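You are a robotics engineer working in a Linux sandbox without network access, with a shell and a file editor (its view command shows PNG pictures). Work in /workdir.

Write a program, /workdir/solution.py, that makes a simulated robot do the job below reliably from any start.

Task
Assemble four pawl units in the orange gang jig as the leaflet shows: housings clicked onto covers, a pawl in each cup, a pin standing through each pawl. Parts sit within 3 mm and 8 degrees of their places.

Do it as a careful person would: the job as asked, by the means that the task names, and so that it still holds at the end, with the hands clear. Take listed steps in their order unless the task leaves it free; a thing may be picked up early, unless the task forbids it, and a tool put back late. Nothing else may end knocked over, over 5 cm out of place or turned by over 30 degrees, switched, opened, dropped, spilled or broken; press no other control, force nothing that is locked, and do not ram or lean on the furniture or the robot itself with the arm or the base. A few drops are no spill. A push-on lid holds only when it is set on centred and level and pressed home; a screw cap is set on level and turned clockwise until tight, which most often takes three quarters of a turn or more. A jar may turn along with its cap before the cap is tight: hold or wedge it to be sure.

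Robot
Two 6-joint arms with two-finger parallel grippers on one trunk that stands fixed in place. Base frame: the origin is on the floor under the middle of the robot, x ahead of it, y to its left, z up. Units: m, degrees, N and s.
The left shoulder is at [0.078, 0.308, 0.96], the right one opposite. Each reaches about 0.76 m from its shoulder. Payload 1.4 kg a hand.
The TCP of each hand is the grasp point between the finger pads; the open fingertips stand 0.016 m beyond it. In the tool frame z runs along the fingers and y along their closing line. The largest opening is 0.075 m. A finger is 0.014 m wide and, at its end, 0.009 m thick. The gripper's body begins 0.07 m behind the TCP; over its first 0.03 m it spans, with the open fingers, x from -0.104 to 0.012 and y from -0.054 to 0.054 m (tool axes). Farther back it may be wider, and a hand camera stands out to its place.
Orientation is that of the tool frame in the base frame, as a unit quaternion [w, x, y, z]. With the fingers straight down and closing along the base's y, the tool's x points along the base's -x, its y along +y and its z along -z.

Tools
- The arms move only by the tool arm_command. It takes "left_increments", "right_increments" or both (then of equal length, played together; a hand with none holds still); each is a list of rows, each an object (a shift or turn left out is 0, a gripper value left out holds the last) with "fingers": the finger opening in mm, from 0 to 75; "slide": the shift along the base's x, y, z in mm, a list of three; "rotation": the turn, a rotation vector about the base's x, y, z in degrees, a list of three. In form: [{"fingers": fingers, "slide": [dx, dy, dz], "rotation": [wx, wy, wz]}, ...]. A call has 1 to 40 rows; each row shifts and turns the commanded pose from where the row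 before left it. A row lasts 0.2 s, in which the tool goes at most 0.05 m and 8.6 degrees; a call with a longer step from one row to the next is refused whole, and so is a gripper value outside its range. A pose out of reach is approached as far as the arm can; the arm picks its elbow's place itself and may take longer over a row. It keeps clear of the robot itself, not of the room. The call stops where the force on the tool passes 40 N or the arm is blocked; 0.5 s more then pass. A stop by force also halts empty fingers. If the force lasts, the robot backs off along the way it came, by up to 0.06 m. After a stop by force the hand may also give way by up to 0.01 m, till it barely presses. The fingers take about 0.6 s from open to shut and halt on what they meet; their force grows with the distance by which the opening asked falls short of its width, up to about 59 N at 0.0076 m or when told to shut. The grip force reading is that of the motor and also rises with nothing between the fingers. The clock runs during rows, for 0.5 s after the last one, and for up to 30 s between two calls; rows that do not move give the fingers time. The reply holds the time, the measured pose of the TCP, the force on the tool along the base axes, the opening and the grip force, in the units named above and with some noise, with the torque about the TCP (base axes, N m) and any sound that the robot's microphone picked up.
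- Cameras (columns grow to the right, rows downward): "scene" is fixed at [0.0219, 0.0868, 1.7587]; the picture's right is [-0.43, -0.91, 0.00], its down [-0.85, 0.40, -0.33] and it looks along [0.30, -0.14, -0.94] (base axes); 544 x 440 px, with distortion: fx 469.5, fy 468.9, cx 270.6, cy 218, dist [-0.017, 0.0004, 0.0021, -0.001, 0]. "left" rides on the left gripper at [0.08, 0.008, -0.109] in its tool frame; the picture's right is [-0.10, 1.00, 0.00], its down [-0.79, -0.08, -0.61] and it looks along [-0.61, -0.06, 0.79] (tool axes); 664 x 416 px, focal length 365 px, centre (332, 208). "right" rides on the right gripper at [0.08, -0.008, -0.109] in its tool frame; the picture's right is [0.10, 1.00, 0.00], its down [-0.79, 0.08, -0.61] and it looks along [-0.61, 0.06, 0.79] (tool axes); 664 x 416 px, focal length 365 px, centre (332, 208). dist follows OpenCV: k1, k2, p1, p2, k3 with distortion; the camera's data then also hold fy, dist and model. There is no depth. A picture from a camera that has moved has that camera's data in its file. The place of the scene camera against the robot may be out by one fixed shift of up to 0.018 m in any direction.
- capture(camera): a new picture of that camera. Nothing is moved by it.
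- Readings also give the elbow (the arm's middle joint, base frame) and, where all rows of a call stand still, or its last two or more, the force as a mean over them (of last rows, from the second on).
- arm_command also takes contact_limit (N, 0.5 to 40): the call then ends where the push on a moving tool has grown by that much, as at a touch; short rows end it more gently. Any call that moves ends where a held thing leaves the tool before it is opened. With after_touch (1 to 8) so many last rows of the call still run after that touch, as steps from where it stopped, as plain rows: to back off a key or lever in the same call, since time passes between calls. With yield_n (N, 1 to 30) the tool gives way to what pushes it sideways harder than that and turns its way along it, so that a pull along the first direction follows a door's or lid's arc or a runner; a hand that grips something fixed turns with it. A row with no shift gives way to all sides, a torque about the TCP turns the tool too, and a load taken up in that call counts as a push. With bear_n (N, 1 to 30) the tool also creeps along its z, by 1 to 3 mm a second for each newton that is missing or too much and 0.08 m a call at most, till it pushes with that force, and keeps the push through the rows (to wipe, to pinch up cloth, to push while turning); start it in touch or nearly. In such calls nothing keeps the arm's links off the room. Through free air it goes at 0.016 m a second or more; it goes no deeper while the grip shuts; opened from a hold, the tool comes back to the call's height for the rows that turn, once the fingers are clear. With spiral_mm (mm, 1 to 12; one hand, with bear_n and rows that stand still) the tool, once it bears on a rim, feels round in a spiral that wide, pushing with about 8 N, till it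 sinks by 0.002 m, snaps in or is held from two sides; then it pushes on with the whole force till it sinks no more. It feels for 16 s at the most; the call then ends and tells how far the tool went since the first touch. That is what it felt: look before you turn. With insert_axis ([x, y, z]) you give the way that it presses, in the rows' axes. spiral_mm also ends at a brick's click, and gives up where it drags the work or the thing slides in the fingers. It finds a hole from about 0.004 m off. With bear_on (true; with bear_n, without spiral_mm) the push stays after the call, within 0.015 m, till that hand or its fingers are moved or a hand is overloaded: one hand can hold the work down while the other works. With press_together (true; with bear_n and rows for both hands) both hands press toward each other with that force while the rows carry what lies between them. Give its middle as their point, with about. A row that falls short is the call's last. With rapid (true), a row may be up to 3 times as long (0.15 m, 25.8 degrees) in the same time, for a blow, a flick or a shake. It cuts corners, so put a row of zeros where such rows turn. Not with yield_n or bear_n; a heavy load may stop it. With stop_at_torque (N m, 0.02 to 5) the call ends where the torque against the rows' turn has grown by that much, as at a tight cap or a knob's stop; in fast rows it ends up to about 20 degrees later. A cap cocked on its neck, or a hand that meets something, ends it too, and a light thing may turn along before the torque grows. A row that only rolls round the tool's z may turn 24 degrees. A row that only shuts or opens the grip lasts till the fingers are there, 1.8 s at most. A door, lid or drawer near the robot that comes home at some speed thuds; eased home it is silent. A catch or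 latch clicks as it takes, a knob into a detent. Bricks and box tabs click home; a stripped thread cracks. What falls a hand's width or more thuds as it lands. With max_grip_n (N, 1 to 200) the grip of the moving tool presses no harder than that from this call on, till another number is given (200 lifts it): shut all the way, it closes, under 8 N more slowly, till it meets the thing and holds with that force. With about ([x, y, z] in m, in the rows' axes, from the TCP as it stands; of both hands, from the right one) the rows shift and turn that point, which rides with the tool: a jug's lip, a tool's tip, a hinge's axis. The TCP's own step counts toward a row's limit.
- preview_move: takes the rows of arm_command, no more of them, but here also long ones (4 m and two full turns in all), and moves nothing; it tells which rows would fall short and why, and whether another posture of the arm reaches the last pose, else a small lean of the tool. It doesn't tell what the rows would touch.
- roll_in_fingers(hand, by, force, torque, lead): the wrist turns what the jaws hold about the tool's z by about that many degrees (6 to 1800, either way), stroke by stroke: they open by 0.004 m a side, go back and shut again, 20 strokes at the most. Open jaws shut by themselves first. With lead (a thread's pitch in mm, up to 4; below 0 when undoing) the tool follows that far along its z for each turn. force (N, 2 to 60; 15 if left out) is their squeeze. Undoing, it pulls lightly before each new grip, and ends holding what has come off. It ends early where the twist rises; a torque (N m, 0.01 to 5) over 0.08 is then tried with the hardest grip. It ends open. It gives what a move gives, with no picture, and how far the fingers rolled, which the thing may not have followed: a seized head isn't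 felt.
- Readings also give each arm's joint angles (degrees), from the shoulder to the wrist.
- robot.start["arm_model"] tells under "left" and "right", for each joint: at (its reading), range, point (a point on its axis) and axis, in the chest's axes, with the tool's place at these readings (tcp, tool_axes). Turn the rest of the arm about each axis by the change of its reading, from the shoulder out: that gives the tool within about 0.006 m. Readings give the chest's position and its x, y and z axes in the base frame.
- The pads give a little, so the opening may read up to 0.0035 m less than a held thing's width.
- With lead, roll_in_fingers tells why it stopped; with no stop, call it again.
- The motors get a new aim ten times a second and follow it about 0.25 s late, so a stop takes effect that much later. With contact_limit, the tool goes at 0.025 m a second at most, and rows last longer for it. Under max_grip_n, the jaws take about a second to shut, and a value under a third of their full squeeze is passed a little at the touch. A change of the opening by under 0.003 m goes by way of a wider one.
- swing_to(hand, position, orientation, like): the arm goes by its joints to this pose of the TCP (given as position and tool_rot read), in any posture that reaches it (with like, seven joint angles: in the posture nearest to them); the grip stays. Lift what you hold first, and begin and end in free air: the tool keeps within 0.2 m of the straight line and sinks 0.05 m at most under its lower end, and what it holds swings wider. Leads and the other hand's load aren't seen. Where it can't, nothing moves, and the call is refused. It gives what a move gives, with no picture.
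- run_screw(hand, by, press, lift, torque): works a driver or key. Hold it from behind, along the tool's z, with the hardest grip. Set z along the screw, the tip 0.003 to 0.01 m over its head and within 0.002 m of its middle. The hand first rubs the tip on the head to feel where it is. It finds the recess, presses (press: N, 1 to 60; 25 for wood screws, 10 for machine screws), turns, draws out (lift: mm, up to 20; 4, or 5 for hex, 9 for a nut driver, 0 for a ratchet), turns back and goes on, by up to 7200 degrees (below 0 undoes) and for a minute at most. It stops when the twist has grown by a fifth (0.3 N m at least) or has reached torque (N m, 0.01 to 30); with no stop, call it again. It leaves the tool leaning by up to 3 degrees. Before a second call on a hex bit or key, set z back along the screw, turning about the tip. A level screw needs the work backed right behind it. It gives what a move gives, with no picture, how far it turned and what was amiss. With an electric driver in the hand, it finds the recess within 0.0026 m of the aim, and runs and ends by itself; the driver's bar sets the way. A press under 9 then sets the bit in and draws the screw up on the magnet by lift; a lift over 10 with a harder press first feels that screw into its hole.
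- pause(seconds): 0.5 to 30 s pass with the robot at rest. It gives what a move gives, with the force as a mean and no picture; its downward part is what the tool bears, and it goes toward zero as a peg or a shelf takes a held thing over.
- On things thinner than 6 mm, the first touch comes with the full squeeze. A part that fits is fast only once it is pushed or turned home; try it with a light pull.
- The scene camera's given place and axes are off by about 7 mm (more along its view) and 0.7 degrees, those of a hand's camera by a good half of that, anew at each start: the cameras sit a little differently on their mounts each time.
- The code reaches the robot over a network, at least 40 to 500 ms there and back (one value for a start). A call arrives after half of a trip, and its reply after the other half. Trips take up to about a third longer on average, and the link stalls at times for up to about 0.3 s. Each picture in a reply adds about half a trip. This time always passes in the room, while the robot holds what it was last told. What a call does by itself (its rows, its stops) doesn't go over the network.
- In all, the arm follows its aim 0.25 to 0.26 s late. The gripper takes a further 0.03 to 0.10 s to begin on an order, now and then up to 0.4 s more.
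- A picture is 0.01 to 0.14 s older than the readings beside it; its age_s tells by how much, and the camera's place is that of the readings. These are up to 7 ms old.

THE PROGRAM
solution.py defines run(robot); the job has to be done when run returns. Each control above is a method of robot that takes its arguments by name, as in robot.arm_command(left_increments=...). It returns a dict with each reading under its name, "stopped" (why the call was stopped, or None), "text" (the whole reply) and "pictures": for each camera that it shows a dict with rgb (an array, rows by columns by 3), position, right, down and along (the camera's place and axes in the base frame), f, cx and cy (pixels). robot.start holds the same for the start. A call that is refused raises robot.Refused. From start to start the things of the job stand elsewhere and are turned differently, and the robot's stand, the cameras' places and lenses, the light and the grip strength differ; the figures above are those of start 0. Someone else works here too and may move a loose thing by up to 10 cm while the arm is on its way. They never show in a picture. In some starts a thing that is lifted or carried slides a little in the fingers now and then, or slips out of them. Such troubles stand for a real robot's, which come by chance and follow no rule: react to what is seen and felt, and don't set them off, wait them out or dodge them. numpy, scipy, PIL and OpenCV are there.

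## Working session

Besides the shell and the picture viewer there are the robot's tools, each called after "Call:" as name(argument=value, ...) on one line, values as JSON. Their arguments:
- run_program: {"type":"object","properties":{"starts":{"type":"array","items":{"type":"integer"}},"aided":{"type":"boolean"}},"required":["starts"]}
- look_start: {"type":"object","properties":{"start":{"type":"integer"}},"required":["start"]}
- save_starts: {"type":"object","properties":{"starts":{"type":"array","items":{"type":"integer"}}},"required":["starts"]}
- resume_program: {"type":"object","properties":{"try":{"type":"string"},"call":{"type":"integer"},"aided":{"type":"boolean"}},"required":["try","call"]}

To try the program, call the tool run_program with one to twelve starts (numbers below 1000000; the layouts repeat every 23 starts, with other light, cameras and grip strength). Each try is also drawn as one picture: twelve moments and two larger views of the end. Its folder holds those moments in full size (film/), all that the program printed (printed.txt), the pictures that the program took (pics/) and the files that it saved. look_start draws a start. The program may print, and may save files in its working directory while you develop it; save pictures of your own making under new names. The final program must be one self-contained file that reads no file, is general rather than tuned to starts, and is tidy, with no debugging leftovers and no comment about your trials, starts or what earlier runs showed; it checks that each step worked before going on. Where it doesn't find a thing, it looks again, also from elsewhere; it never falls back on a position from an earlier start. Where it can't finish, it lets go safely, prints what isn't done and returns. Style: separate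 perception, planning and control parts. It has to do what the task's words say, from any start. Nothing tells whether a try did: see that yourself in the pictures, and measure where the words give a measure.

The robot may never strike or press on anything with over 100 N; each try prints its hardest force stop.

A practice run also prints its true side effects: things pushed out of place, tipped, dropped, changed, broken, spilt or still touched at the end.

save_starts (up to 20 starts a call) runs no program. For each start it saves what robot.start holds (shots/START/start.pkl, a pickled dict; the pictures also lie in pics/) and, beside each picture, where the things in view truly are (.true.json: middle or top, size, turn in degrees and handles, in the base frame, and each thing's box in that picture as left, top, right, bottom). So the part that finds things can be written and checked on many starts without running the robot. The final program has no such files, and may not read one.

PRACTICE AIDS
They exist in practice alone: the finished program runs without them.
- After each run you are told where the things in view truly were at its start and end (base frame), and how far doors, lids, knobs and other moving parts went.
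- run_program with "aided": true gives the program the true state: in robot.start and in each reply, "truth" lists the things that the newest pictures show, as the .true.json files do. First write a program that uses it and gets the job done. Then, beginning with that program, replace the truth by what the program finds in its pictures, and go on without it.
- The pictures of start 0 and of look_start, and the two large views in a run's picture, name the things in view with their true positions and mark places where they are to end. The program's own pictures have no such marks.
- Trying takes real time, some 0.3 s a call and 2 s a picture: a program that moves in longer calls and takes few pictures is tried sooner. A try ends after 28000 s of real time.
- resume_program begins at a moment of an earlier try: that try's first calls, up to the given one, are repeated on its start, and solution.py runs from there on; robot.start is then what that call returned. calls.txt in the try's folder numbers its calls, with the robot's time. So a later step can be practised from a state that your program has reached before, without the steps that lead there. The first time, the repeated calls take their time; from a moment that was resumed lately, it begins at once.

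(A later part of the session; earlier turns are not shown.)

View /workdir/tmp/m.png

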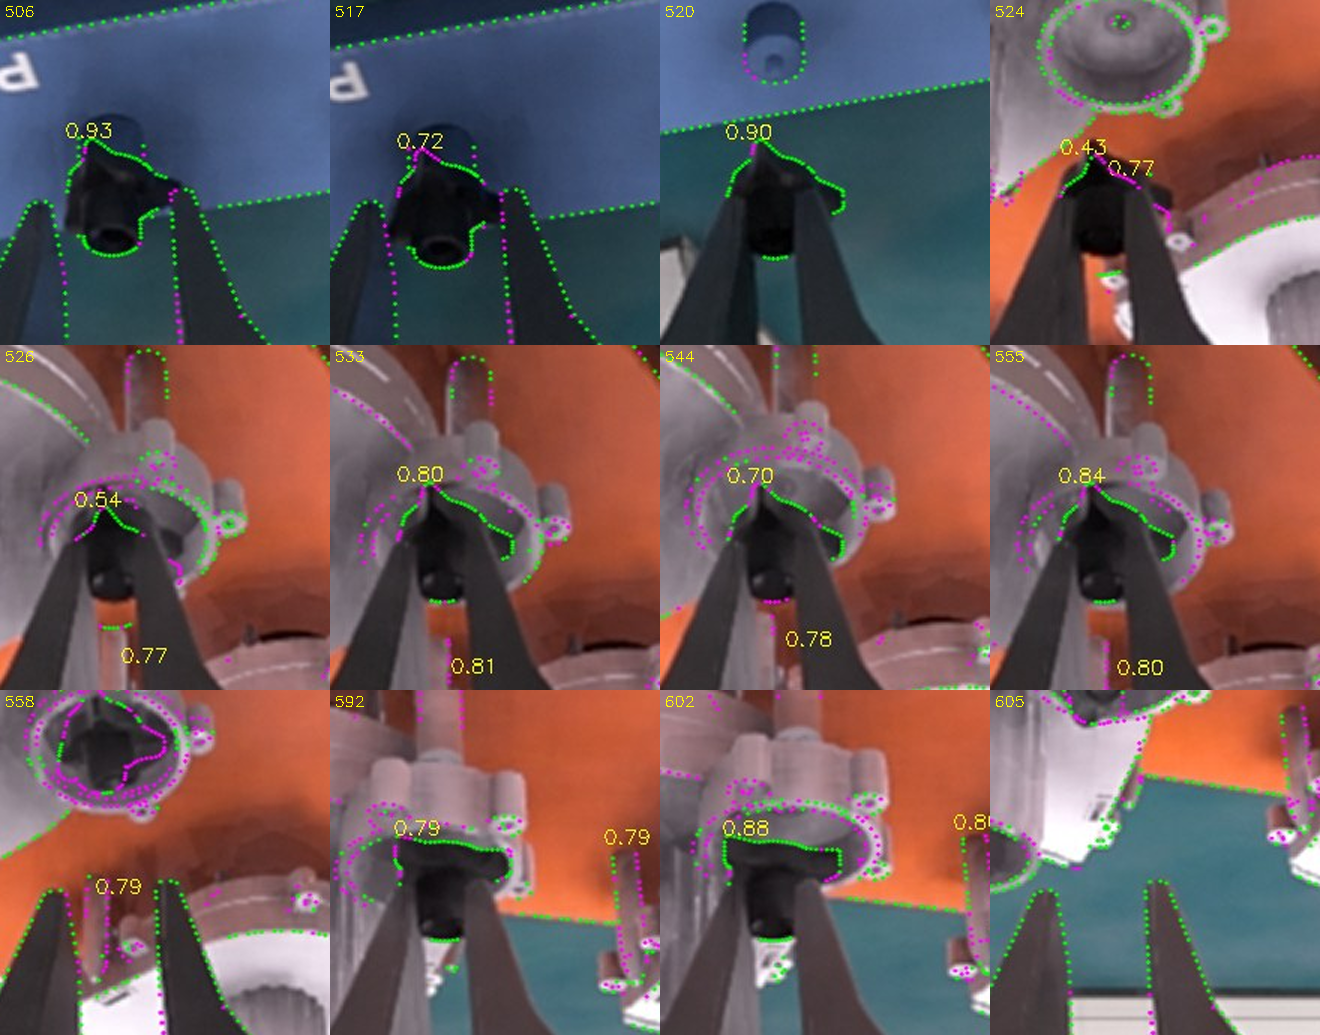

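```bash
cd /workdir && wc -l src/*.py && cat src/a_head.py src/b_shape.py src/c_models.py
```

```text
  122 src/a_head.py
  160 src/b_shape.py
  225 src/c_models.py
  442 src/d_track.py
  234 src/e_scene.py
   98 src/f_small.py
  324 src/g_plan.py
  137 src/h_arm.py
   70 src/i_job.py
   91 src/j_hands.py
   86 src/k_job.py
 1989 total
"""Assemble four pawl units in the orange gang jig.

The file has five parts: geometry, models, perception, planning and control.
Lengths are in millimetres. Poses are 4x4 matrices in the world frame, which is the robot's base
frame lifted to the table top. A twist is (shift, rotation vector) in the axes of its pose.
"""
import collections
import copy
import functools
import itertools

import cv2
import numpy as np
from scipy import ndimage
from scipy.spatial import ConvexHull
from scipy.spatial.transform import Rotation

DEG = np.pi / 180
AHEAD, LEFT, UP = np.eye(3)
SIDES = ("left", "right")


# ============================================================================
# Geometry
# ============================================================================

def skew(v):
    return np.array([[0, -v[2], v[1]], [v[2], 0, -v[0]], [-v[1], v[0], 0]], float)


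def unit(vectors):
    vectors = np.asarray(vectors, float)
    return vectors / np.maximum(np.linalg.norm(vectors, axis=-1, keepdims=True), 1e-12)


def turn(axis, angles):
    """Rotation matrices about a unit axis, for one angle in radians or for many."""
    k, angles = skew(axis), np.asarray(angles, float)[..., None, None]
    return np.eye(3) + np.sin(angles) * k + (1 - np.cos(angles)) * (k @ k)


def rot(vector):
    return turn(unit(vector), np.linalg.norm(vector))


def rotvec(frame):
    return Rotation.from_matrix(frame[..., :3, :3]).as_rotvec()


def orthogonal(matrix):
    u, _, vt = np.linalg.svd(matrix)
    return u @ vt


def angle_about(axis, u, v):
    """The turn about a unit axis that takes direction u to direction v."""
    return np.arctan2(np.cross(u, v) @ axis, np.sum(u * v, -1) - (u @ axis) * (v @ axis))


def pose(position=(0, 0, 0), rotation=np.eye(3)):
    result = np.zeros(np.broadcast_shapes(np.shape(position)[:-1], np.shape(rotation)[:-2]) + (4, 4))
    result[..., :3, :3], result[..., :3, 3], result[..., 3, 3] = rotation, position, 1
    return result


def flat_pose(x, y, z, yaw=0.0):
    return pose((x, y, z), turn(UP, yaw * DEG))


def raised(frame, height):
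    return pose(np.multiply.outer(height, UP)) @ frame


def inv(frame):
    back = np.swapaxes(frame[..., :3, :3], -1, -2)
    return pose(-(back @ frame[..., :3, 3:])[..., 0], back)


def apply(frame, points):
    """Carries points through one pose, or through each of many."""
    moved = np.asarray(points, float) @ np.swapaxes(frame[..., :3, :3], -1, -2)
    return moved + (frame[:3, 3] if frame.ndim == 2 else frame[..., None, :3, 3])


def from_twist(twist):
    return pose(twist[:3], rot(twist[3:]))


def to_twist(frame):
    return np.r_[frame[:3, 3], rotvec(frame)]


def adjoint(frame):
    """Carries a twist from the axes of `frame` into its parent's axes."""
    r = frame[:3, :3]
    return np.block([[r, skew(frame[:3, 3]) @ r], [np.zeros((3, 3)), r]])


def apart(first, second):
    """Distance in millimetres and angle in degrees between two poses."""
    twist = to_twist(inv(first) @ second)
    return np.linalg.norm(twist[:3]), np.linalg.norm(twist[3:]) / DEG


def yaw_of(frame):
    return np.arctan2(frame[1, 0] - frame[0, 1], frame[0, 0] + frame[1, 1]) / DEG


def tilt_of(frame):
    return np.arccos(np.clip(frame[..., 2, 2], -1, 1)) / DEG


def spread(shift, angle):
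    """Covariance of a twist from standard deviations in millimetres and degrees."""
    return np.diag(np.r_[np.broadcast_to(shift, 3), np.broadcast_to(angle, 3) * DEG] ** 2)


def grid(*axes):
    """All combinations of the given values, one to a row."""
    return np.array(list(itertools.product(*axes)), float)


# ============================================================================
# Models
# ============================================================================

def arc(x, y, radius, first, last, count):
    angles = np.linspace(first, last, count) * DEG
    return np.c_[x + radius * np.cos(angles), y + radius * np.sin(angles)]


def circle(x, y, radius, sides=24):
    return arc(x, y, radius, 0, 360, sides + 1)[:-1]


def box(x0, x1, y0, y1):
    return np.array([[x0, y0], [x1, y0], [x1, y1], [x0, y1]], float)


class Solid:
    """A counter-clockwise outline lofted from z0 to z1; a bore removes material instead.

    `rim` names the picture cue that marks its top edge, `side` the cue of its silhouette;
    `marked` limits both to so many of the outline's first sides.
    """

    def __init__(self, outline, z0, z1, top=None, rim=None, side=None, bore=False, marked=None):
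        top = outline if top is None else top
        self.low = np.c_[outline, np.full(len(outline), z0)]
        self.high = np.c_[top, np.broadcast_to(z1, len(top))]
        self.rim, self.side, self.bore, self.marked = rim, side, bore, marked

    def edges(self):
        """Yields (from, to, normal of one face, normal of the other, cue, is a rim)."""
        low, high = self.low, self.high
        low_next, high_next = np.roll(low, -1, 0), np.roll(high, -1, 0)
        faces = unit(np.cross(low_next + high_next - low - high, high + high_next - low - low_next))
        if self.bore:
            faces = -faces
        for i, face in enumerate(faces[:self.marked]):
            if self.rim or self.side:
                yield high[i], high_next[i], face, UP, self.rim or self.side, bool(self.rim)
            if self.side:
                yield low[i], low_next[i], face, -UP, self.side, False
                yield low[i], high[i], face, faces[i - 1], self.side, False

    def skin(self, spacing):
        """Points on the solid's side faces."""
        points = []
        for share in np.linspace(0, 1, int(np.ptp(np.r_[self.low, self.high][:, 2]) / spacing) + 2):
            ring = self.low + share * (self.high - self.low)
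            for start, end in zip(ring, np.roll(ring, -1, 0)):
                count = int(np.linalg.norm(end - start) / spacing) + 1
                points.append(np.linspace(start, end, count, endpoint=False))
        return np.vstack(points)


def thinned(points, spacing):
    return points[np.unique(np.round(points / spacing), axis=0, return_index=True)[1]]


class Shape:
    """A rigid model: a distance field for sight lines and clearance, and edges to find it by."""

    def __init__(self, solids, voxel, spacing, dark=False):
        self.solids, self.voxel, self.spacing, self.dark = solids, voxel, spacing, dark
        self.corners = np.vstack([ring for s in solids if not s.bore for ring in (s.low, s.high)])
        self.low = self.corners.min(0) - 2 * voxel
        self.high = self.corners.max(0) + 2 * voxel
        self.middle = (self.low + self.high) / 2
        self.radius = np.linalg.norm(self.corners - self.middle, axis=1).max()
        self.skin = thinned(np.vstack([s.skin(2 * spacing) for s in solids if not s.bore]), 2 * spacing)
        self.field = ndimage.distance_transform_edt(self._voxels() == 0, voxel).astype(np.float32)
        self._sample_edges()

    def _voxels(self):
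        voxels = np.zeros(np.ceil((self.high - self.low) / self.voxel).astype(int)[::-1] + 1, np.uint8)
        for solid in self.solids:
            z0, z1 = solid.low[0, 2], solid.high[:, 2].min()
            for k, layer in enumerate(voxels):
                share = (self.low[2] + k * self.voxel - z0) / (z1 - z0)
                if -1e-6 <= share <= 1 + solid.bore * self.voxel / (z1 - z0):
                    outline = (solid.low + share * (solid.high - solid.low) - self.low)[:, :2]
                    cells = np.round(outline / self.voxel * 16).astype(np.int32)
                    cv2.fillPoly(layer, [cells], int(not solid.bore), shift=4)
        return voxels

    def _sample_edges(self):
        rows, cues = [], []
        for solid in self.solids:
            for start, end, first, second, cue, rim in solid.edges():
                length = np.linalg.norm(end - start)
                count = max(1, round(length / self.spacing))
                for share in (np.arange(count) + 0.5) / count:
                    rows.append(np.r_[start + share * (end - start), unit(end - start),
                                      first, second, rim, length / count])
                    cues.append(cue)
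        table = np.array(rows).reshape(-1, 14)
        beside = table[:, :3] + 1.6 * self.voxel * (table[:, 6:9] * (1, 1, 0) - 0.5 * UP)
        open_air = (table[:, 12] == 0) | (self.distance(beside) > 0)
        table, self.cues = table[open_air], np.array(cues)[open_air]
        self.points, self.tangents, self.first, self.second = np.split(table[:, :12], 4, axis=1)
        self.rim, self.length = table[:, 12] > 0, table[:, 13]

    def distance(self, points):
        """Distance of points from the shape, to about half a voxel; zero inside it."""
        cells = (points - self.low) / self.voxel
        near = np.clip(cells, 0, np.array(self.field.shape[::-1]) - 1)
        x, y, z = np.moveaxis((near + 0.5).astype(int), -1, 0)
        return np.hypot(self.field[z, y, x], np.linalg.norm(cells - near, axis=-1) * self.voxel)

    def bounds(self):
        return self.low, self.high

    def lumps(self):
        """The corners of each solid."""
        return [np.r_[solid.low, solid.high] for solid in self.solids if not solid.bore]

    def blocks(self, eye, directions, far):
        """Whether rays from `eye` meet the shape before the distances `far`."""
        with np.errstate(divide="ignore", invalid="ignore"):
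            a, b = ((corner - eye) / directions for corner in self.bounds())
        reach = np.maximum(np.minimum(a, b).max(1), 0)
        leave = np.minimum(np.maximum(a, b).min(1), far)
        hit = np.zeros(len(directions), bool)
        rays = np.nonzero(leave > reach)[0]
        while len(rays):
            steps = reach[rays] + np.arange(6)[:, None] * self.voxel
            free = self.distance(eye + np.minimum(steps, leave[rays])[..., None] * directions[rays])
            hit[rays] = (free == 0).any(0)
            reach[rays] = steps[-1] + np.maximum(free[-1] - self.voxel, self.voxel)
            rays = rays[~hit[rays] & (reach[rays] < leave[rays])]
        return hit


class Jaws(Shape):
    """The hand in its tool frame. It is modelled at one opening and stretched to any other."""

    GAP = 6.0
    stretch = 0.0

    def opened(self, width):
        jaws = copy.copy(self)
        jaws.stretch = (width - self.GAP) / 2
        jaws.points, jaws.skin = jaws.stretched(self.points), jaws.stretched(self.skin)
        jaws.radius = self.radius + jaws.stretch
        return jaws

    def stretched(self, points):
        return points + np.sign(points) * LEFT * self.stretch

    def lumps(self):
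        return [self.stretched(corners) for corners in super().lumps()]

    def distance(self, points):
        side = points[..., 1:2]
        return super().distance(points - np.sign(side) * np.minimum(np.abs(side), self.stretch) * LEFT)

    def bounds(self):
        return self.low - self.stretch * LEFT, self.high + self.stretch * LEFT


# The jig and the parts share their axes when assembled: x runs to the far, wavy edge, and the
# origin of a cover or housing lies on its post's axis, level with its lowest point.
PLATE = 15.9
STATIONS = ((52, -50), (52, 50), (-52, -50), (-52, 50))
SLOTS = (-66, -22, 22, 66)
BOLT = (14, 82)
CUP = (-25.45, 16.97)
BODY_RADIUS = 29.03
LUGS = ((39.9, 32.0), (34.7, 32.0), (30.5, -32.0), (11.87, -32.0), (-23.4, -21.88))
WAVE = np.c_[[33.3, 35.8, 37.5, 38.9, 39.9, 40.6, 40.6, 40.3, 40.3, 40.9, 41.7, 43.1, 44.3, 44.0],
             [-29, -25.5, -21.4, -16.3, -10.2, -3.1, 4.1, 10.2, 16.3, 19.4, 21.9, 24.4, 27, 29]]
PAWL_FLANK = np.array([(8.9, 1.5), (7.5, 2.4), (4.2, 4.2), (1.6, 5.7), (-1.8, 5.9), (-4.3, 7.55),
                       (-5.73, 7.5), (-5.0, 3.4), (-5.7, 1.75)])
PIN_LENGTH = 25.0
# The bench top (near right corner, far left corner) from the pin rack that is bolted to it.
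BENCH = ((-300, -350), (410, 750))
# Where each part rests: covers and housings above the table, pawls and pins above the housing's origin.
SEATS = {"cover": PLATE + 1.5, "housing": PLATE + 20.8, "pawl": 8.4, "pin": 6.0}
# A point that the pads centre between them when they hold a part.
PINCHES = {"cover": (5.8, 0, 15), "housing": (0, 0, 26), "pawl": (0, 0, 7), "pin": (0, 0, PIN_LENGTH - 1)}

# Sections of a finger: z, back, front, and the inner and outer face beyond half the opening.
FINGER = ((-60, -80, 6.45, 5.1, 25), (-52.9, -72.1, 6.45, 5.1, 25),
          (-10.2, -27.9, 5.9, 0.54, 7.54), (16, -6.3, 6, 0, 2.7))


def finger_solids(sections, opening):
    for sign in (1, -1):
        rings = [box(back, front, *sorted(sign * (opening / 2 + np.array(faces))))
                 for _, back, front, *faces in sections]
        for k in range(len(rings) - 1):
            yield Solid(rings[k], sections[k][0], sections[k + 1][0], rings[k + 1],
                        side="dark" if k else None)


def hand_shape():
    palm = Solid(box(-104, 12, -29, 29), -75, -57)
    return Jaws([*finger_solids(FINGER, Jaws.GAP), palm], 0.8, 1.5, dark=True)


def jig_shape():
    solids = [Solid(box(-101.85, 101.85, -99.9, 99.9), 0, PLATE - 0.7, rim="orange")]
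    upright = functools.partial(Solid, z0=PLATE - 0.7, side="on orange")
    solids += [upright(circle(x, y, 3.8, 16), z1=PLATE + 0.8) for x, y in grid((-94, 94), (-92, 92))]
    for x, y in STATIONS:
        solids += [
            upright(circle(x, y, 12.8), z1=PLATE + 14),
            upright(box(x + 13.3, x + 20.75, y - 11.7, y + 11.7), z1=PLATE + 13.4),
            upright(circle(x - 27.67, y + 18.44, 3.08, 12), z1=PLATE + 19.7, rim="white"),
            Solid(circle(x, y, 8.58), PLATE + 14, PLATE + 29.6, side="any"),
            Solid(circle(x, y, 8.58), PLATE + 29.6, PLATE + 34.8, circle(x, y, 5.3), rim="white")]
        for guide in ((x + 21.17, y + 32.2), (x + 21.17, y - 32.2)):
            solids += [
                upright(circle(*guide, 2.41, 12), z1=PLATE + 22.4),
                Solid(circle(*guide, 2.41, 12), PLATE + 22.4, PLATE + 27.9, circle(*guide, 0.5, 12),
                      side="any")]
    return Shape(solids, 0.9, 1.5)


def bolted_strip():
    bolts = [Solid(circle(BOLT[0], y, 4, 16), 7.2, 8.6, side="dark") for y in (-BOLT[1], BOLT[1])]
    return [Solid(box(-19.87, 19.87, -87.93, 87.93), 0, 7.2, rim="blue"), *bolts]


def strip_shape():
    solids = bolted_strip() + [Solid(box(-19.3, 19.3, -87.3, 87.3), 7, 8)]
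    for y in SLOTS:
        solids += [Solid(circle(0, y, 4.5, 16), 8, 16, side="any"), Solid(circle(0, y, 1.2, 8), 16, 20)]
    return Shape(solids, 0.5, 1.5)


def rack_shape():
    solids = bolted_strip() + [Solid(box(-8, 8, -80, 80), 7.2, 16.8, rim="any")]
    solids += [Solid(circle(0, y, 2.25, 12), 8, 16.8, rim="blue", bore=True) for y in SLOTS]
    return Shape(solids, 0.5, 1.5)


def leaflet_shape():
    """The stand, with the origin in the middle of its front foot."""
    foot = Solid(np.roll(box(0, 30, -210, 210), 2, 0), 0, 1, rim="white", marked=3)
    return Shape([Solid(box(8, 193, -202, 202), 0, 267, box(92, 101, -202, 202)), foot], 4, 8)


def lug_solids(places, z0, z1, around=(0, 0)):
    for x, y in places:
        outward = unit((0, y) if x > 0 else np.subtract((x, y), around))
        heading = np.arctan2(outward[1], outward[0]) / DEG
        end = arc(x, y, 2.3, heading - 90, heading + 90, 7)
        yield Solid(np.vstack([end[0] - 3.2 * outward, end, end[-1] - 3.2 * outward]), z0, z1, rim="white")
        yield Solid(circle(x, y, 0.86, 6), z0, z1, rim="white", bore=True)


def shell_solids(z0, z1, lip_z0, lip_heights):
    """The plate that cover and housing share, and its wavy edge."""
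    heights = np.interp(WAVE[:, 1], np.linspace(-29, 29, 5), lip_heights)
    yield Solid(np.vstack([arc(0, 0, BODY_RADIUS - 1, 90, 270, 25), WAVE * (1, 0.965) - (1.5, 0)]), z0, z1)
    yield Solid(np.vstack([WAVE, WAVE[::-1] - (2, 0)]), lip_z0, np.r_[heights, heights[::-1]],
                rim="white", marked=len(WAVE) - 1)


def wall_outline(left_end, right_end):
    outer, inner = (np.vstack([[(left_end, r)], arc(0, 0, r, 90, 270, 25), [(right_end, -r)]])
                    for r in (BODY_RADIUS, BODY_RADIUS - 1.5))
    return np.vstack([outer, inner[::-1]])


def cover_shape():
    return Shape([*shell_solids(11.5, 13.7, 13.5, (15.6, 16.7, 17.0, 16.6, 17.8)),
                  Solid(wall_outline(44, 33), 11.5, 18.4, rim="white", marked=26),
                  *lug_solids((*LUGS, (-20.07, 25.07)), 15.3, 18.3),
                  Solid(circle(0, 0, 9.65), 11, 13.7, rim="white", bore=True)], 0.5, 1.2)


def housing_shape():
    return Shape([*shell_solids(0, 7.5, 0, (8.9, 8.2, 8.0, 8.25, 7.4)),
                  Solid(wall_outline(25, 25), 0, 7.95, rim="white", marked=26),
                  *lug_solids(LUGS, 0, 2.95),
                  *lug_solids(((-21.84, 30.37), (-37.4, 23.88), (-36.75, 9.05)), 0, 14.35, CUP),
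                  Solid(circle(0, 0, 11.22), 7, 34.35, rim="white"),
                  Solid(circle(*CUP, 12.25), 0, 15.3, rim="white"),
                  Solid(circle(0, 0, 9.77), 0, 34.35, rim="white", bore=True),
                  Solid(circle(*CUP, 10.81), 8.4, 15.3, rim="white", bore=True),
                  Solid(circle(*CUP, 1.3, 8), 0, 8.4, rim="white", bore=True)], 0.5, 1.2)


def pawl_shape():
    """The pawl stands on its flat side, with the broad lobe along x."""
    outline = np.vstack([[(9.57, 0)], PAWL_FLANK, [(-5.93, 0)], PAWL_FLANK[::-1] * (1, -1)])
    return Shape([Solid(outline, 0, 3.16, side="grey"),
                  Solid(circle(0, 0, 3.8, 20), 3.16, 9.52, side="grey")], 0.25, 0.7, dark=True)


def pin_shape():
    shank = circle(0, 0, 1.48, 12)
    return Shape([Solid(circle(0, 0, 0.6, 12), 0, 2.5, shank, side="any"),
                  Solid(shank, 2.5, PIN_LENGTH - 2, side="any"),
                  Solid(circle(0, 0, 2.46, 16), PIN_LENGTH - 2, PIN_LENGTH, side="white")], 0.25, 0.8)


SHAPES = {"hand": hand_shape, "jig": jig_shape, "strip": strip_shape, "rack": rack_shape,
          "leaflet": leaflet_shape, "cover": cover_shape, "housing": housing_shape,
          "pawl": pawl_shape, "pin": pin_shape}


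@functools.cache
def shape_of(kind):
    return SHAPES[kind]()


class Chain:
    """The nominal kinematics of one arm: a slewing joint, three pitch joints, yaw and roll."""

    def __init__(self, start, side):
        model = start["arm_model"][side]
        used = np.linalg.norm(model["axis"], axis=1) > 0.5
        chest = pose(1000 * np.array(start["chest position"]), orthogonal(np.transpose(start["chest axes"])))
        self.home = np.array(model["at"])[used] * DEG
        self.limits = np.array(model["range"])[used].T * DEG
        self.points = apply(chest, 1000 * np.array(model["point"])[used])
        self.axes = unit(np.array(model["axis"])[used] @ chest[:3, :3].T)
        self.tool = chest @ pose(1000 * np.array(model["tcp"]), orthogonal(np.transpose(model["tool_axes"])))
        self.wrist = self.points[4] + self.axes[4] * ((self.points[5] - self.points[4]) @ self.axes[4])

    def motions(self, joints):
        """How each link has moved from its home pose, for one posture or for many."""
        motion, result = np.eye(4), []
        for axis, point, angle in zip(self.axes, self.points, np.moveaxis(joints - self.home, -1, 0)):
            rotation = turn(axis, angle)
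            motion = motion @ pose(point - rotation @ point, rotation)
            result.append(motion)
        return result

    def forward(self, joints):
        return self.motions(joints)[-1] @ self.tool

    def screws(self, joints):
        """A point on each joint's axis, and the axis."""
        motions = self.motions(joints)
        return (np.array([apply(m, point) for m, point in zip(motions, self.points)]),
                np.array([m[:3, :3] @ axis for m, axis in zip(motions, self.axes)]))

    def inverse(self, tool):
        """The posture for one tool pose or for many; not a number where it is out of reach."""
        slew, pitch, _, _, yaw, roll = self.axes
        base, shoulder, elbow, hand = self.points[:4]
        motion = tool @ inv(self.tool)
        q1 = angle_about(slew, self.wrist - base, motion[..., :3, :3] @ self.wrist + motion[..., :3, 3] - base)
        back = turn(slew, -q1)
        motion = pose(base - back @ base, back) @ motion
        rotation = motion[..., :3, :3]
        pointing = rotation @ roll
        q5 = (np.arcsin(np.clip(pointing @ pitch, -1, 1)) - np.arcsin(roll @ pitch)) \
            * np.sign(np.cross(yaw, roll) @ pitch)
        total = angle_about(pitch, turn(yaw, q5) @ roll, pointing)
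        rest = turn(yaw, -q5) @ turn(pitch, -total) @ rotation
        q6 = angle_about(roll, yaw, rest @ yaw)
        reach = rotation @ self.wrist + motion[..., :3, 3] - turn(pitch, total) @ (self.wrist - hand) - shoulder
        upper, fore = elbow - shoulder, hand - elbow
        cosine = (np.sum(reach ** 2, -1) - upper @ upper - fore @ fore) \
            / (2 * np.linalg.norm(upper) * np.linalg.norm(fore))
        q3 = np.arccos(np.where(np.abs(cosine) <= 1, cosine, np.nan)) - angle_about(pitch, upper, fore)
        q2 = angle_about(pitch, upper + turn(pitch, q3) @ fore, reach)
        joints = self.home + np.stack([q1, q2, q3, total - q2 - q3, q5, q6], -1)
        return (joints + np.pi) % (2 * np.pi) - np.pi

    def posture(self, tool):
        """The posture for one tool pose, with the model's rounding errors worked out."""
        return self.inverse(tool @ inv(self.forward(self.inverse(tool))) @ tool)

    def slack(self, joints):
        """Degrees from the nearest joint limit or the stretched elbow; negative if unreachable."""
        gaps = np.minimum(joints - self.limits[0], self.limits[1] - joints) / DEG
        gaps[..., 2] = (gaps[..., 2] - 8) / 2
        return np.nan_to_num(gaps.min(-1), nan=-90)

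    def loads(self, joints):
        """The torque that the links' weight puts on each joint, roughly, in newton metres."""
        points, axes = self.screws(joints)
        masses = ((1, (points[1] + points[2]) / 2, 1.2), (2, (points[2] + points[3]) / 2, 1.0),
                  (3, points[4], 0.45), (4, points[5], 0.4),
                  (5, apply(self.forward(joints), (-40, 0, -90)), 0.7))
        return sum((np.arange(6) <= link) * (np.cross(centre - points, -0.00981 * mass * UP) * axes).sum(1)
                   for link, centre, mass in masses)
```

```bash
cd /workdir && cat src/d_track.py
```

```text
# ============================================================================
# Perception
# ============================================================================

# Weights of red, green and blue that make each kind of edge fall off toward its outside.
CUES = {"white": (0.1, 0.45, 0.45), "orange": (1, 0, 0), "blue": (0, 0, 1), "dark": (-0.2, -0.4, -0.4),
        "grey": (0.5, 0, -1), "on orange": (-1, 0, 0), "any": (0.33, 0.33, 0.33)}


class Values:
    """Estimated numbers."""

    def __init__(self, values):
        self.values = np.array(values, float)
        self.size = self.values.size

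    def nudge(self, change):
        self.values = self.values + change.reshape(self.values.shape)


class Placed:
    """Something with an estimated pose."""

    size = 6

    def __init__(self, frame):
        self.pose = frame

    def nudge(self, change):
        self.pose = self.pose @ from_twist(change)


class Body(Placed):
    """A thing of known shape. While a hand carries it, its pose is given in that camera's axes."""

    def __init__(self, kind, frame, carrier=None):
        super().__init__(frame)
        self.kind, self.shape, self.carrier = kind, shape_of(kind), carrier

    @property
    def middle(self):
        return apply(self.pose, self.shape.middle)


class Belief:
    """One joint Gaussian over the errors of all that is estimated."""

    def __init__(self):
        self.nodes, self.cov = [], np.zeros((0, 0))

    def span(self, *nodes):
        starts = dict(zip(self.nodes, np.cumsum([0] + [node.size for node in self.nodes])))
        return np.concatenate([starts[node] + np.arange(node.size) for node in nodes])

    def of(self, *nodes):
        span = self.span(*nodes)
        return self.cov[np.ix_(span, span)]

    def tie(self, node, noise, parents=()):
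        """Makes a node's error the sum of noise and of its parents' errors, each through a matrix."""
        if node not in self.nodes:
            self.nodes.append(node)
            self.cov = np.pad(self.cov, (0, node.size))
        rows, own = np.zeros((node.size, len(self.cov))), self.span(node)
        for parent, matrix in parents:
            rows[:, self.span(parent)] += matrix
        cross = rows @ self.cov
        self.cov[own], self.cov[:, own] = cross, cross.T
        self.cov[np.ix_(own, own)] = cross @ rows.T + noise

    def loosen(self, node, noise):
        self.tie(node, noise, [(node, np.eye(node.size))])

    def drop(self, node):
        own = self.span(node)
        self.cov = np.delete(np.delete(self.cov, own, 0), own, 1)
        self.nodes.remove(node)

    def update(self, nodes, information, pull):
        """Takes in a measurement of some nodes, given in information form."""
        span = self.span(*nodes)
        gain = self.cov[:, span] @ np.linalg.inv(np.eye(len(span)) + information @ self.of(*nodes))
        self.cov = self.cov - gain @ information @ self.cov[span]
        self.cov = (self.cov + self.cov.T) / 2
        nudge_all(self.nodes, gain @ pull)

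    def measure(self, nodes, rows, residuals, deviations):
        weighted = np.transpose(rows) / np.square(deviations)
        self.update(nodes, weighted @ rows, weighted @ residuals)


def nudge_all(nodes, change):
    for node, part in zip(nodes, np.split(change, np.cumsum([node.size for node in nodes]))):
        node.nudge(part)


def camera_pose(picture):
    return pose(1000 * np.asarray(picture["position"], float),
                orthogonal(np.c_[picture["right"], picture["down"], picture["along"]]))


def tool_pose(reply, side):
    return pose(1000 * np.asarray(reply[side + "_position"], float),
                Rotation.from_quat(np.roll(reply[side + "_tool_rot"], -1)).as_matrix())


class Rig:
    """Where a hand and its camera truly are, given what the motors read.

    Each link is off its motor by an offset, a sag under load, a share of the gear's play and a
    remainder that wanders as the arm moves. Every picture refines these, and also the `bloom`:
    by how many pixels this camera shows each kind of edge too far out.
    """

    PLAY = 0.145 * DEG
    WANDER = np.array([0.08, 0.1, 0.1, 0.15, 0.15, 0.15]) * DEG

    def __init__(self, belief, start, side):
        self.belief, self.side, self.chain = belief, side, Chain(start, side)
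        self.outward = np.sign(self.chain.points[0, 1])
        self.mount = inv(tool_pose(start, side)) @ camera_pose(start["pictures"][side])
        self.hand = Body("hand", inv(self.mount), side)
        self.errors = Values([np.zeros(6), np.zeros(6), (1, 0, 0, 0, 0.7, 0.7), np.zeros(6)])
        self.table, self.bloom = Values([740.0]), Values(np.zeros(len(CUES)))
        self.joints, self.play = self.chain.posture(tool_pose(start, side)), np.zeros(6)
        self.held, self.sureness = None, 0.0
        deviations = np.r_[np.full(6, 2 * DEG), np.full(6, 0.3 * DEG), np.full(6, 0.3), self.WANDER]
        belief.tie(self.errors, np.diag(deviations ** 2))
        belief.tie(self.table, np.diag([12.0 ** 2]))
        belief.tie(self.bloom, 0.35 ** 2 * np.eye(len(CUES)))
        lever = adjoint(self.mount)
        belief.tie(self.hand, lever @ spread(4.5, 0.4) @ lever.T)
        self.open_to(1000 * start[side + "_width"])

    def open_to(self, width):
        self.width, self.hand.shape = width, shape_of("hand").opened(width)

    def follow(self, read_tool):
        joints = self.chain.posture(read_tool)
        travel = np.abs(joints - self.joints) / DEG
        self.joints, self.play = joints, self.play_at(joints)
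        self.unsettle(np.exp(-travel / 3 - np.linalg.norm(travel) / 40))

    def unsettle(self, kept):
        """Forgets all but a share of what is known of the wandering remainder."""
        scale = np.r_[np.ones(18), np.broadcast_to(kept, 6)]
        self.errors.values = self.errors.values * scale.reshape(4, 6)
        noise = np.r_[np.zeros(18), self.WANDER ** 2] * (1 - scale ** 2)
        self.belief.tie(self.errors, np.diag(noise), [(self.errors, np.diag(scale))])

    def play_at(self, joints):
        return np.clip(self.play - (joints - self.joints), -self.PLAY, self.PLAY)

    def causes(self, joints):
        return np.array([np.ones(6), self.chain.loads(joints), self.play_at(joints), np.ones(6)])

    def links(self, joints):
        return joints + (self.errors.values * self.causes(joints)).sum(0)

    def tool(self, joints=None):
        return raised(self.chain.forward(self.links(self.joints if joints is None else joints)),
                      -self.table.values[0])

    def camera(self):
        return self.tool() @ inv(self.hand.pose)

    def camera_parents(self):
        """How the camera's pose hangs on what is estimated."""
        links = self.links(self.joints)
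        points, axes = self.chain.screws(links)
        to_camera = adjoint(self.hand.pose @ inv(self.chain.forward(links)))
        by_link = to_camera @ np.c_[np.cross(points, axes), axes].T
        return [(self.errors, np.hstack([by_link * cause for cause in self.causes(self.joints)])),
                (self.table, -to_camera[:, 2:3]), (self.hand, -adjoint(self.hand.pose))]

    def rough_postures(self, tools):
        """What the motors would read with the hand at many poses, to within a degree."""
        return self.chain.inverse(raised(tools, self.table.values[0])) + self.joints - self.links(self.joints)

    def rough_tools(self, postures):
        return raised(self.chain.forward(postures - self.joints + self.links(self.joints)), -self.table.values[0])

    def posture(self, tool):
        """What the motors will read once the hand has gone from here to this pose."""
        links, joints = self.chain.posture(raised(tool, self.table.values[0])), self.joints
        for _ in range(12):
            joints = joints + links - self.links(joints)
        return joints


def sample(image, pixels):
    pixels = np.asarray(pixels, np.float32)
    return cv2.remap(image, pixels[..., 0], pixels[..., 1], cv2.INTER_LINEAR, borderMode=cv2.BORDER_REPLICATE)


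def ramp(values, low, high):
    return np.clip((values - low) / (high - low), 0, 1)


class View(Placed):
    """One picture of a hand's camera, with that camera's estimated pose."""

    def __init__(self, picture, rig):
        super().__init__(rig.camera())
        self.rig, self.rgb = rig, np.asarray(picture["rgb"], np.float32)
        self.focal = float(picture["f"])
        self.centre = np.array([picture["cx"], picture["cy"]], float) - 0.5
        self.limit = np.array([self.rgb.shape[1] - 1, 0.76 * self.rgb.shape[0]])
        self.clear = np.ones(self.rgb.shape[:2], bool)
        self.images, self.scores = {}, {}

    def pixels(self, points):
        """Projects points that are given in the camera's axes."""
        return points[..., :2] / np.maximum(points[..., 2:], 1) * self.focal + self.centre

    def project(self, points):
        return self.pixels(apply(inv(self.pose), points))

    def inside(self, pixels, margin=0):
        """Whether pixels lie in the part of the picture that the palm leaves free."""
        return np.all((pixels >= margin) & (pixels <= self.limit - margin), axis=-1)

    def shows(self, pixels):
        column, row = np.moveaxis(np.clip(pixels, 0, self.limit).astype(int), -1, 0)
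        return self.inside(pixels, 2) & self.clear[row, column]

    def to_camera(self, body):
        return body.pose if body.carrier else inv(self.pose) @ body.pose

    def mask_out(self, bodies):
        """Notes which pixels the hand and its load cover."""
        covered = np.zeros(self.rgb.shape[:2], np.uint8)
        for body in bodies:
            for corners in body.shape.lumps():
                outline = np.clip(self.pixels(apply(body.pose, corners)), -3000, 3000)
                cv2.fillConvexPoly(covered, cv2.convexHull(np.round(outline).astype(np.int32)), 1)
        self.clear = cv2.dilate(covered, np.ones((9, 9), np.uint8)) == 0

    def cue(self, name, blur=0):
        """A grey picture in which the named material is brighter than what lies around it."""
        if (name, blur) not in self.images:
            self.images[name, blur] = cv2.GaussianBlur(self.cue(name), (0, 0), blur) if blur \
                else self.rgb @ np.float32(CUES[name])
        return self.images[name, blur]

    def material(self, name):
        """A picture that steps up by about one where the named material begins."""
        if (name, "material") not in self.images:
            colours = cv2.GaussianBlur(self.rgb, (0, 0), 0.7) + 4
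            red, green, blue = np.moveaxis(colours, -1, 0)
            if name == "orange":
                image = ramp(red / green, 1.25, 1.5) * ramp(red, 35, 60)
            elif name == "white":
                image = np.log(np.maximum(colours.min(-1), 50))
            elif name == "blue":
                table = (green > 1.2 * red) & (blue > 0.95 * green) & (blue < 1.4 * green) & (green > 40)
                cast = np.median((blue / green)[table]) if table.any() else 1.15
                image = ramp(blue / green / cast, 1.08, 1.22) * ramp(blue, 45, 70)
            else:
                tint = np.clip(blue - 0.75 * red, 0, 120)
                around = cv2.morphologyEx(tint, cv2.MORPH_CLOSE, np.ones((55, 55), np.uint8))
                image = ramp(tint / (around + 1), 0.36, 0.22) * ramp(red / blue, 1.9, 1.6) * ramp(blue, 140, 100)
            self.images[name, "material"] = image.astype(np.float32)
        return self.images[name, "material"]


def hidden(view, points, bodies, beyond=False):
    """Whether bodies lie in front of points (in the camera's axes), or anywhere on their sight lines."""
    distance = np.linalg.norm(points, axis=1)
    rays = points / distance[:, None]
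    blocked = np.zeros(len(points), bool)
    for body in bodies:
        frame = view.to_camera(body)
        middle, back = apply(frame, body.shape.middle), inv(frame)
        open_rays = np.nonzero(~blocked & (middle @ middle - (rays @ middle) ** 2 < body.shape.radius ** 2))[0]
        if len(open_rays):
            blocked[open_rays] = body.shape.blocks(back[:3, 3], rays[open_rays] @ back[:3, :3].T,
                                                   np.inf if beyond else distance[open_rays])
    return blocked


class Edges:
    """The edge samples of one body that a view shows, about one to three pixels."""

    def __init__(self, view, body, others):
        self.view, self.body = view, body
        shape, frame = body.shape, view.to_camera(body)
        back = frame[:3, :3].T
        points, first, second = apply(frame, shape.points), shape.first @ back, shape.second @ back
        facing_first, facing_second = (first * points).sum(1) < 0, (second * points).sum(1) < 0
        across = np.cross(unit(points), shape.tangents @ back)
        extent = np.linalg.norm(across, axis=1) * shape.length * view.focal / np.maximum(points[:, 2], 1)
        usable = np.where(shape.rim, facing_second, facing_first != facing_second)
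        usable &= (points[:, 2] > 15) & view.inside(view.pixels(points), 4)
        index = np.nonzero(usable)[0]
        index = index[np.diff(np.r_[0, np.cumsum(extent[index])] // (1.5 if shape.radius < 20 else 3)) > 0]
        points, rim, across = points[index], shape.rim[index, None], unit(across[index])
        flank = np.where(rim, shape.first[index] * (1, 1, 0) @ back, first[index] + second[index])
        across *= np.sign((across * flank).sum(1))[:, None]
        lift = 1.3 * shape.voxel
        outer = points + lift * np.where(rim, unit(flank) / 2 + second[index], across)
        keep = ~hidden(view, outer - lift / 2 * unit(points), [body])
        keep[keep] = ~hidden(view, outer[keep] - 1.5 * unit(points[keep]), others)
        if shape.dark:
            beside = points + np.maximum(1.5 * lift, 0.004 * points[:, 2:]) * across
            keep[keep] = ~hidden(view, beside[keep], [b for b in (body, *others) if b.shape.dark], beyond=True)
        if keep.any() and not body.carrier:
            keep[keep] = view.shows(view.pixels(points[keep]))
        self.index, self.across = index[keep], across[keep] @ back.T
        self.extent = np.maximum(extent[self.index], 1.5 if shape.radius < 20 else 3)
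        self.cues = shape.cues[self.index]
        self.project()

    def project(self):
        """Projects the samples anew; `rows` gives their shift in pixels per twist of the body and bloom."""
        view, shape, frame = self.view, self.body.shape, self.view.to_camera(self.body)
        rotation = frame[:3, :3]
        local = shape.points[self.index]
        points = apply(frame, local)
        self.pixels, self.depth = view.pixels(points), points[:, 2]
        along = view.pixels(points + 0.1 * shape.tangents[self.index] @ rotation.T) - self.pixels
        outward = view.pixels(points + 0.1 * self.across @ rotation.T) - self.pixels
        normals = unit(along[:, ::-1] * (1, -1))
        self.normals = normals * np.where((normals * outward).sum(1) < 0, -1, 1)[:, None]
        scaled = self.normals * view.focal / points[:, 2:]
        by_point = np.c_[scaled, -(scaled * points[:, :2]).sum(1) / self.depth] @ rotation
        self.rows = np.c_[by_point, np.cross(local, by_point), self.cues[:, None] == np.array(list(CUES))]
        self.pixels += (self.rows[:, 6:] @ view.rig.bloom.values)[:, None] * self.normals

    def greys(self, pixels, blur=0):
        """Each sample's cue at a row of pixels."""
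        greys = np.zeros(pixels.shape[:2], np.float32)
        for cue in set(self.cues):
            greys[self.cues == cue] = sample(self.view.cue(cue, blur), pixels[self.cues == cue])
        return greys

    def slide(self, deviation):
        """Offsets along the normals after the one shift of the whole outline that suits the picture best."""
        steps = np.linspace(-3, 3, 2 * int(min(2 * deviation, 16)) + 1) * deviation
        shifts = grid(steps, steps)
        gain = np.median(self.depth) / self.depth
        blur = 1 if deviation < 10 else 2
        pixels = self.pixels[:, None] + gain[:, None, None] * shifts
        inner, outer = (self.greys(pixels + k * blur * self.normals[:, None], blur) for k in (-1.5, 1.5))
        step = np.clip(8 * (inner - outer) / (np.abs(inner) + np.abs(outer) + 50), -1, 1)
        step[self.cues == "any"] = np.abs(step[self.cues == "any"]) / 2
        merit = self.extent @ step / self.extent.sum() - 0.012 * (shifts ** 2).sum(1) / deviation ** 2
        return gain * (self.normals @ shifts[merit.argmax()]), np.full(len(gain), ramp(merit.max(), 0.1, 0.5))

    def search(self, reach):
        """Offset in pixels along the normal, and strength, of the likeliest edge at each sample."""
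        reach = np.broadcast_to(reach, len(self.index))[:, None]
        half = int(2 * reach.max()) + 6
        offsets = np.arange(-half, half + 1) * 0.5
        line = self.pixels[:, None] + offsets[:, None] * self.normals[:, None]
        sideways = (self.normals[:, ::-1] * (1, -1) * np.minimum(self.extent / 3, 1.5)[:, None])[:, None]
        profile = sum(self.greys(line + k * sideways) for k in (-1, 0, 1)) / 3
        slope = -2 * ndimage.gaussian_filter1d(profile, 1.2, axis=1, order=1)
        slope[self.cues == "any"] = np.abs(slope[self.cues == "any"])
        contrast = slope / (np.abs(ndimage.gaussian_filter1d(profile, 3, axis=1)) + 25)
        peak = (slope >= np.roll(slope, 1, 1)) & (slope > np.roll(slope, -1, 1)) & (np.abs(offsets) <= reach)
        merit = (peak & self.view.inside(line, 1)) * np.sqrt(np.clip(contrast, 0, 0.4)) \
            * np.exp(-(offsets / reach) ** 2)
        rows, best = np.arange(len(line)), np.clip(merit.argmax(1), 1, 2 * half - 1)
        before, at, after = (slope[rows, best + k] for k in (-1, 0, 1))
        fine = np.clip((before - after) / np.minimum(before - 2 * at + after, -1e-6) / 2, -1, 1)
        return offsets[best] + fine / 2, ramp(contrast[rows, best], 0.025, 0.095) * (merit[rows, best] > 0)

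    def agreement(self):
        """The length of edge, in pixels, that the picture bears out, and the length that it should."""
        offsets, strength = self.search(2.0)
        return np.array([np.minimum(1, 2 * strength) * np.exp(-(offsets / 1.2) ** 2) @ self.extent,
                         self.extent.sum()])


class Fit:
    """Trial poses for views and bodies, under which the bodies' edges lie on the pictures'.

    `shares` tells for each body how much of its visible edge was found, `lengths` how long that edge is.
    """

    REACHES = (9, 7, 5, 3.5, 2.5, 2, 2)

    def __init__(self, scene, views, bodies):
        self.belief = scene.belief
        self.nodes = [*views, *bodies, *dict.fromkeys(view.rig.bloom for view in views)]
        self.prior = self.belief.of(*self.nodes)
        self.state = np.zeros(len(self.prior))
        self.information, self.pull = np.zeros_like(self.prior), np.zeros(len(self.prior))
        saved, edges = [dict(vars(node)) for node in self.nodes], []
        for step, reach in enumerate(self.REACHES):
            if step in (0, 3):
                edges = [Edges(view, body, scene.others(view, body)) for view in views for body in bodies]
                edges = [edge for edge in edges if len(edge.index) >= 6]
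            self._solve([self._measure(edge, reach, slide=step == 0) for edge in edges], reach)
            self._restore(saved)
            nudge_all(self.nodes, self.state)
            for edge in edges:
                edge.project()
        totals = {body: sum((e.agreement() for e in edges if e.body is body), np.zeros(2)) for body in bodies}
        self.lengths = {body: length for body, (_, length) in totals.items()}
        self.shares = {body: found / max(length, 1) for body, (found, length) in totals.items()}
        self.poses = {body: body.pose for body in bodies}
        self._restore(saved)

    def _restore(self, saved):
        for node, fields in zip(self.nodes, saved):
            vars(node).update(fields)

    def _measure(self, edges, reach, slide):
        starts = dict(zip(self.nodes, np.cumsum([0] + [node.size for node in self.nodes])))
        link = np.zeros((6 + len(CUES), len(self.state)))
        link[:6, starts[edges.body] + np.arange(6)] = np.eye(6)
        link[6:, starts[edges.view.rig.bloom] + np.arange(len(CUES))] = np.eye(len(CUES))
        if not edges.body.carrier:
            link[:6, starts[edges.view] + np.arange(6)] = -adjoint(inv(edges.view.to_camera(edges.body)))
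        deviations = np.sqrt(np.abs((edges.rows @ (link @ self.prior @ link.T) * edges.rows).sum(1)))
        typical = np.percentile(deviations, 70)
        offsets, strength = edges.slide(min(typical, 20)) if slide and typical > 2 \
            else edges.search(np.clip(3 * deviations, 2.5, max(reach, 2.5)))
        weights = strength * edges.extent / 3 / max(1.0, edges.extent.sum() / 600) ** 0.5
        pixel = np.median(edges.depth) / edges.view.focal
        slop = np.diag(np.r_[[pixel] * 3, [pixel / edges.body.shape.radius] * 3, np.ones(len(CUES))] ** 2) / 16
        return link, edges.rows, offsets + edges.rows @ link @ self.state, weights, slop, slide and typical > 2

    def _solve(self, measurements, reach):
        """Robust least squares; `slop` keeps any one outline from counting as exact."""
        for scale in reach * np.array([0.6, 0.4, 0.3, 0.25]):
            self.information, self.pull = np.zeros_like(self.prior), np.zeros(len(self.prior))
            for link, rows, offsets, weights, slop, slid in measurements:
                misfit = (offsets - rows @ link @ self.state) / scale * (not slid)
                weighted = rows.T * (weights / (1 + misfit ** 2) ** 2 / max(0.5, reach / 4) ** 2)
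                soft = link.T @ np.linalg.inv(np.eye(len(link)) + weighted @ rows @ slop * (100 if slid else 1))
                self.information += soft @ weighted @ rows @ link
                self.pull += soft @ weighted @ offsets
            self.state = self.prior @ np.linalg.solve(np.eye(len(self.state)) + self.information @ self.prior,
                                                      self.pull)

    def commit(self):
        self.belief.update(self.nodes, self.information, self.pull)
```

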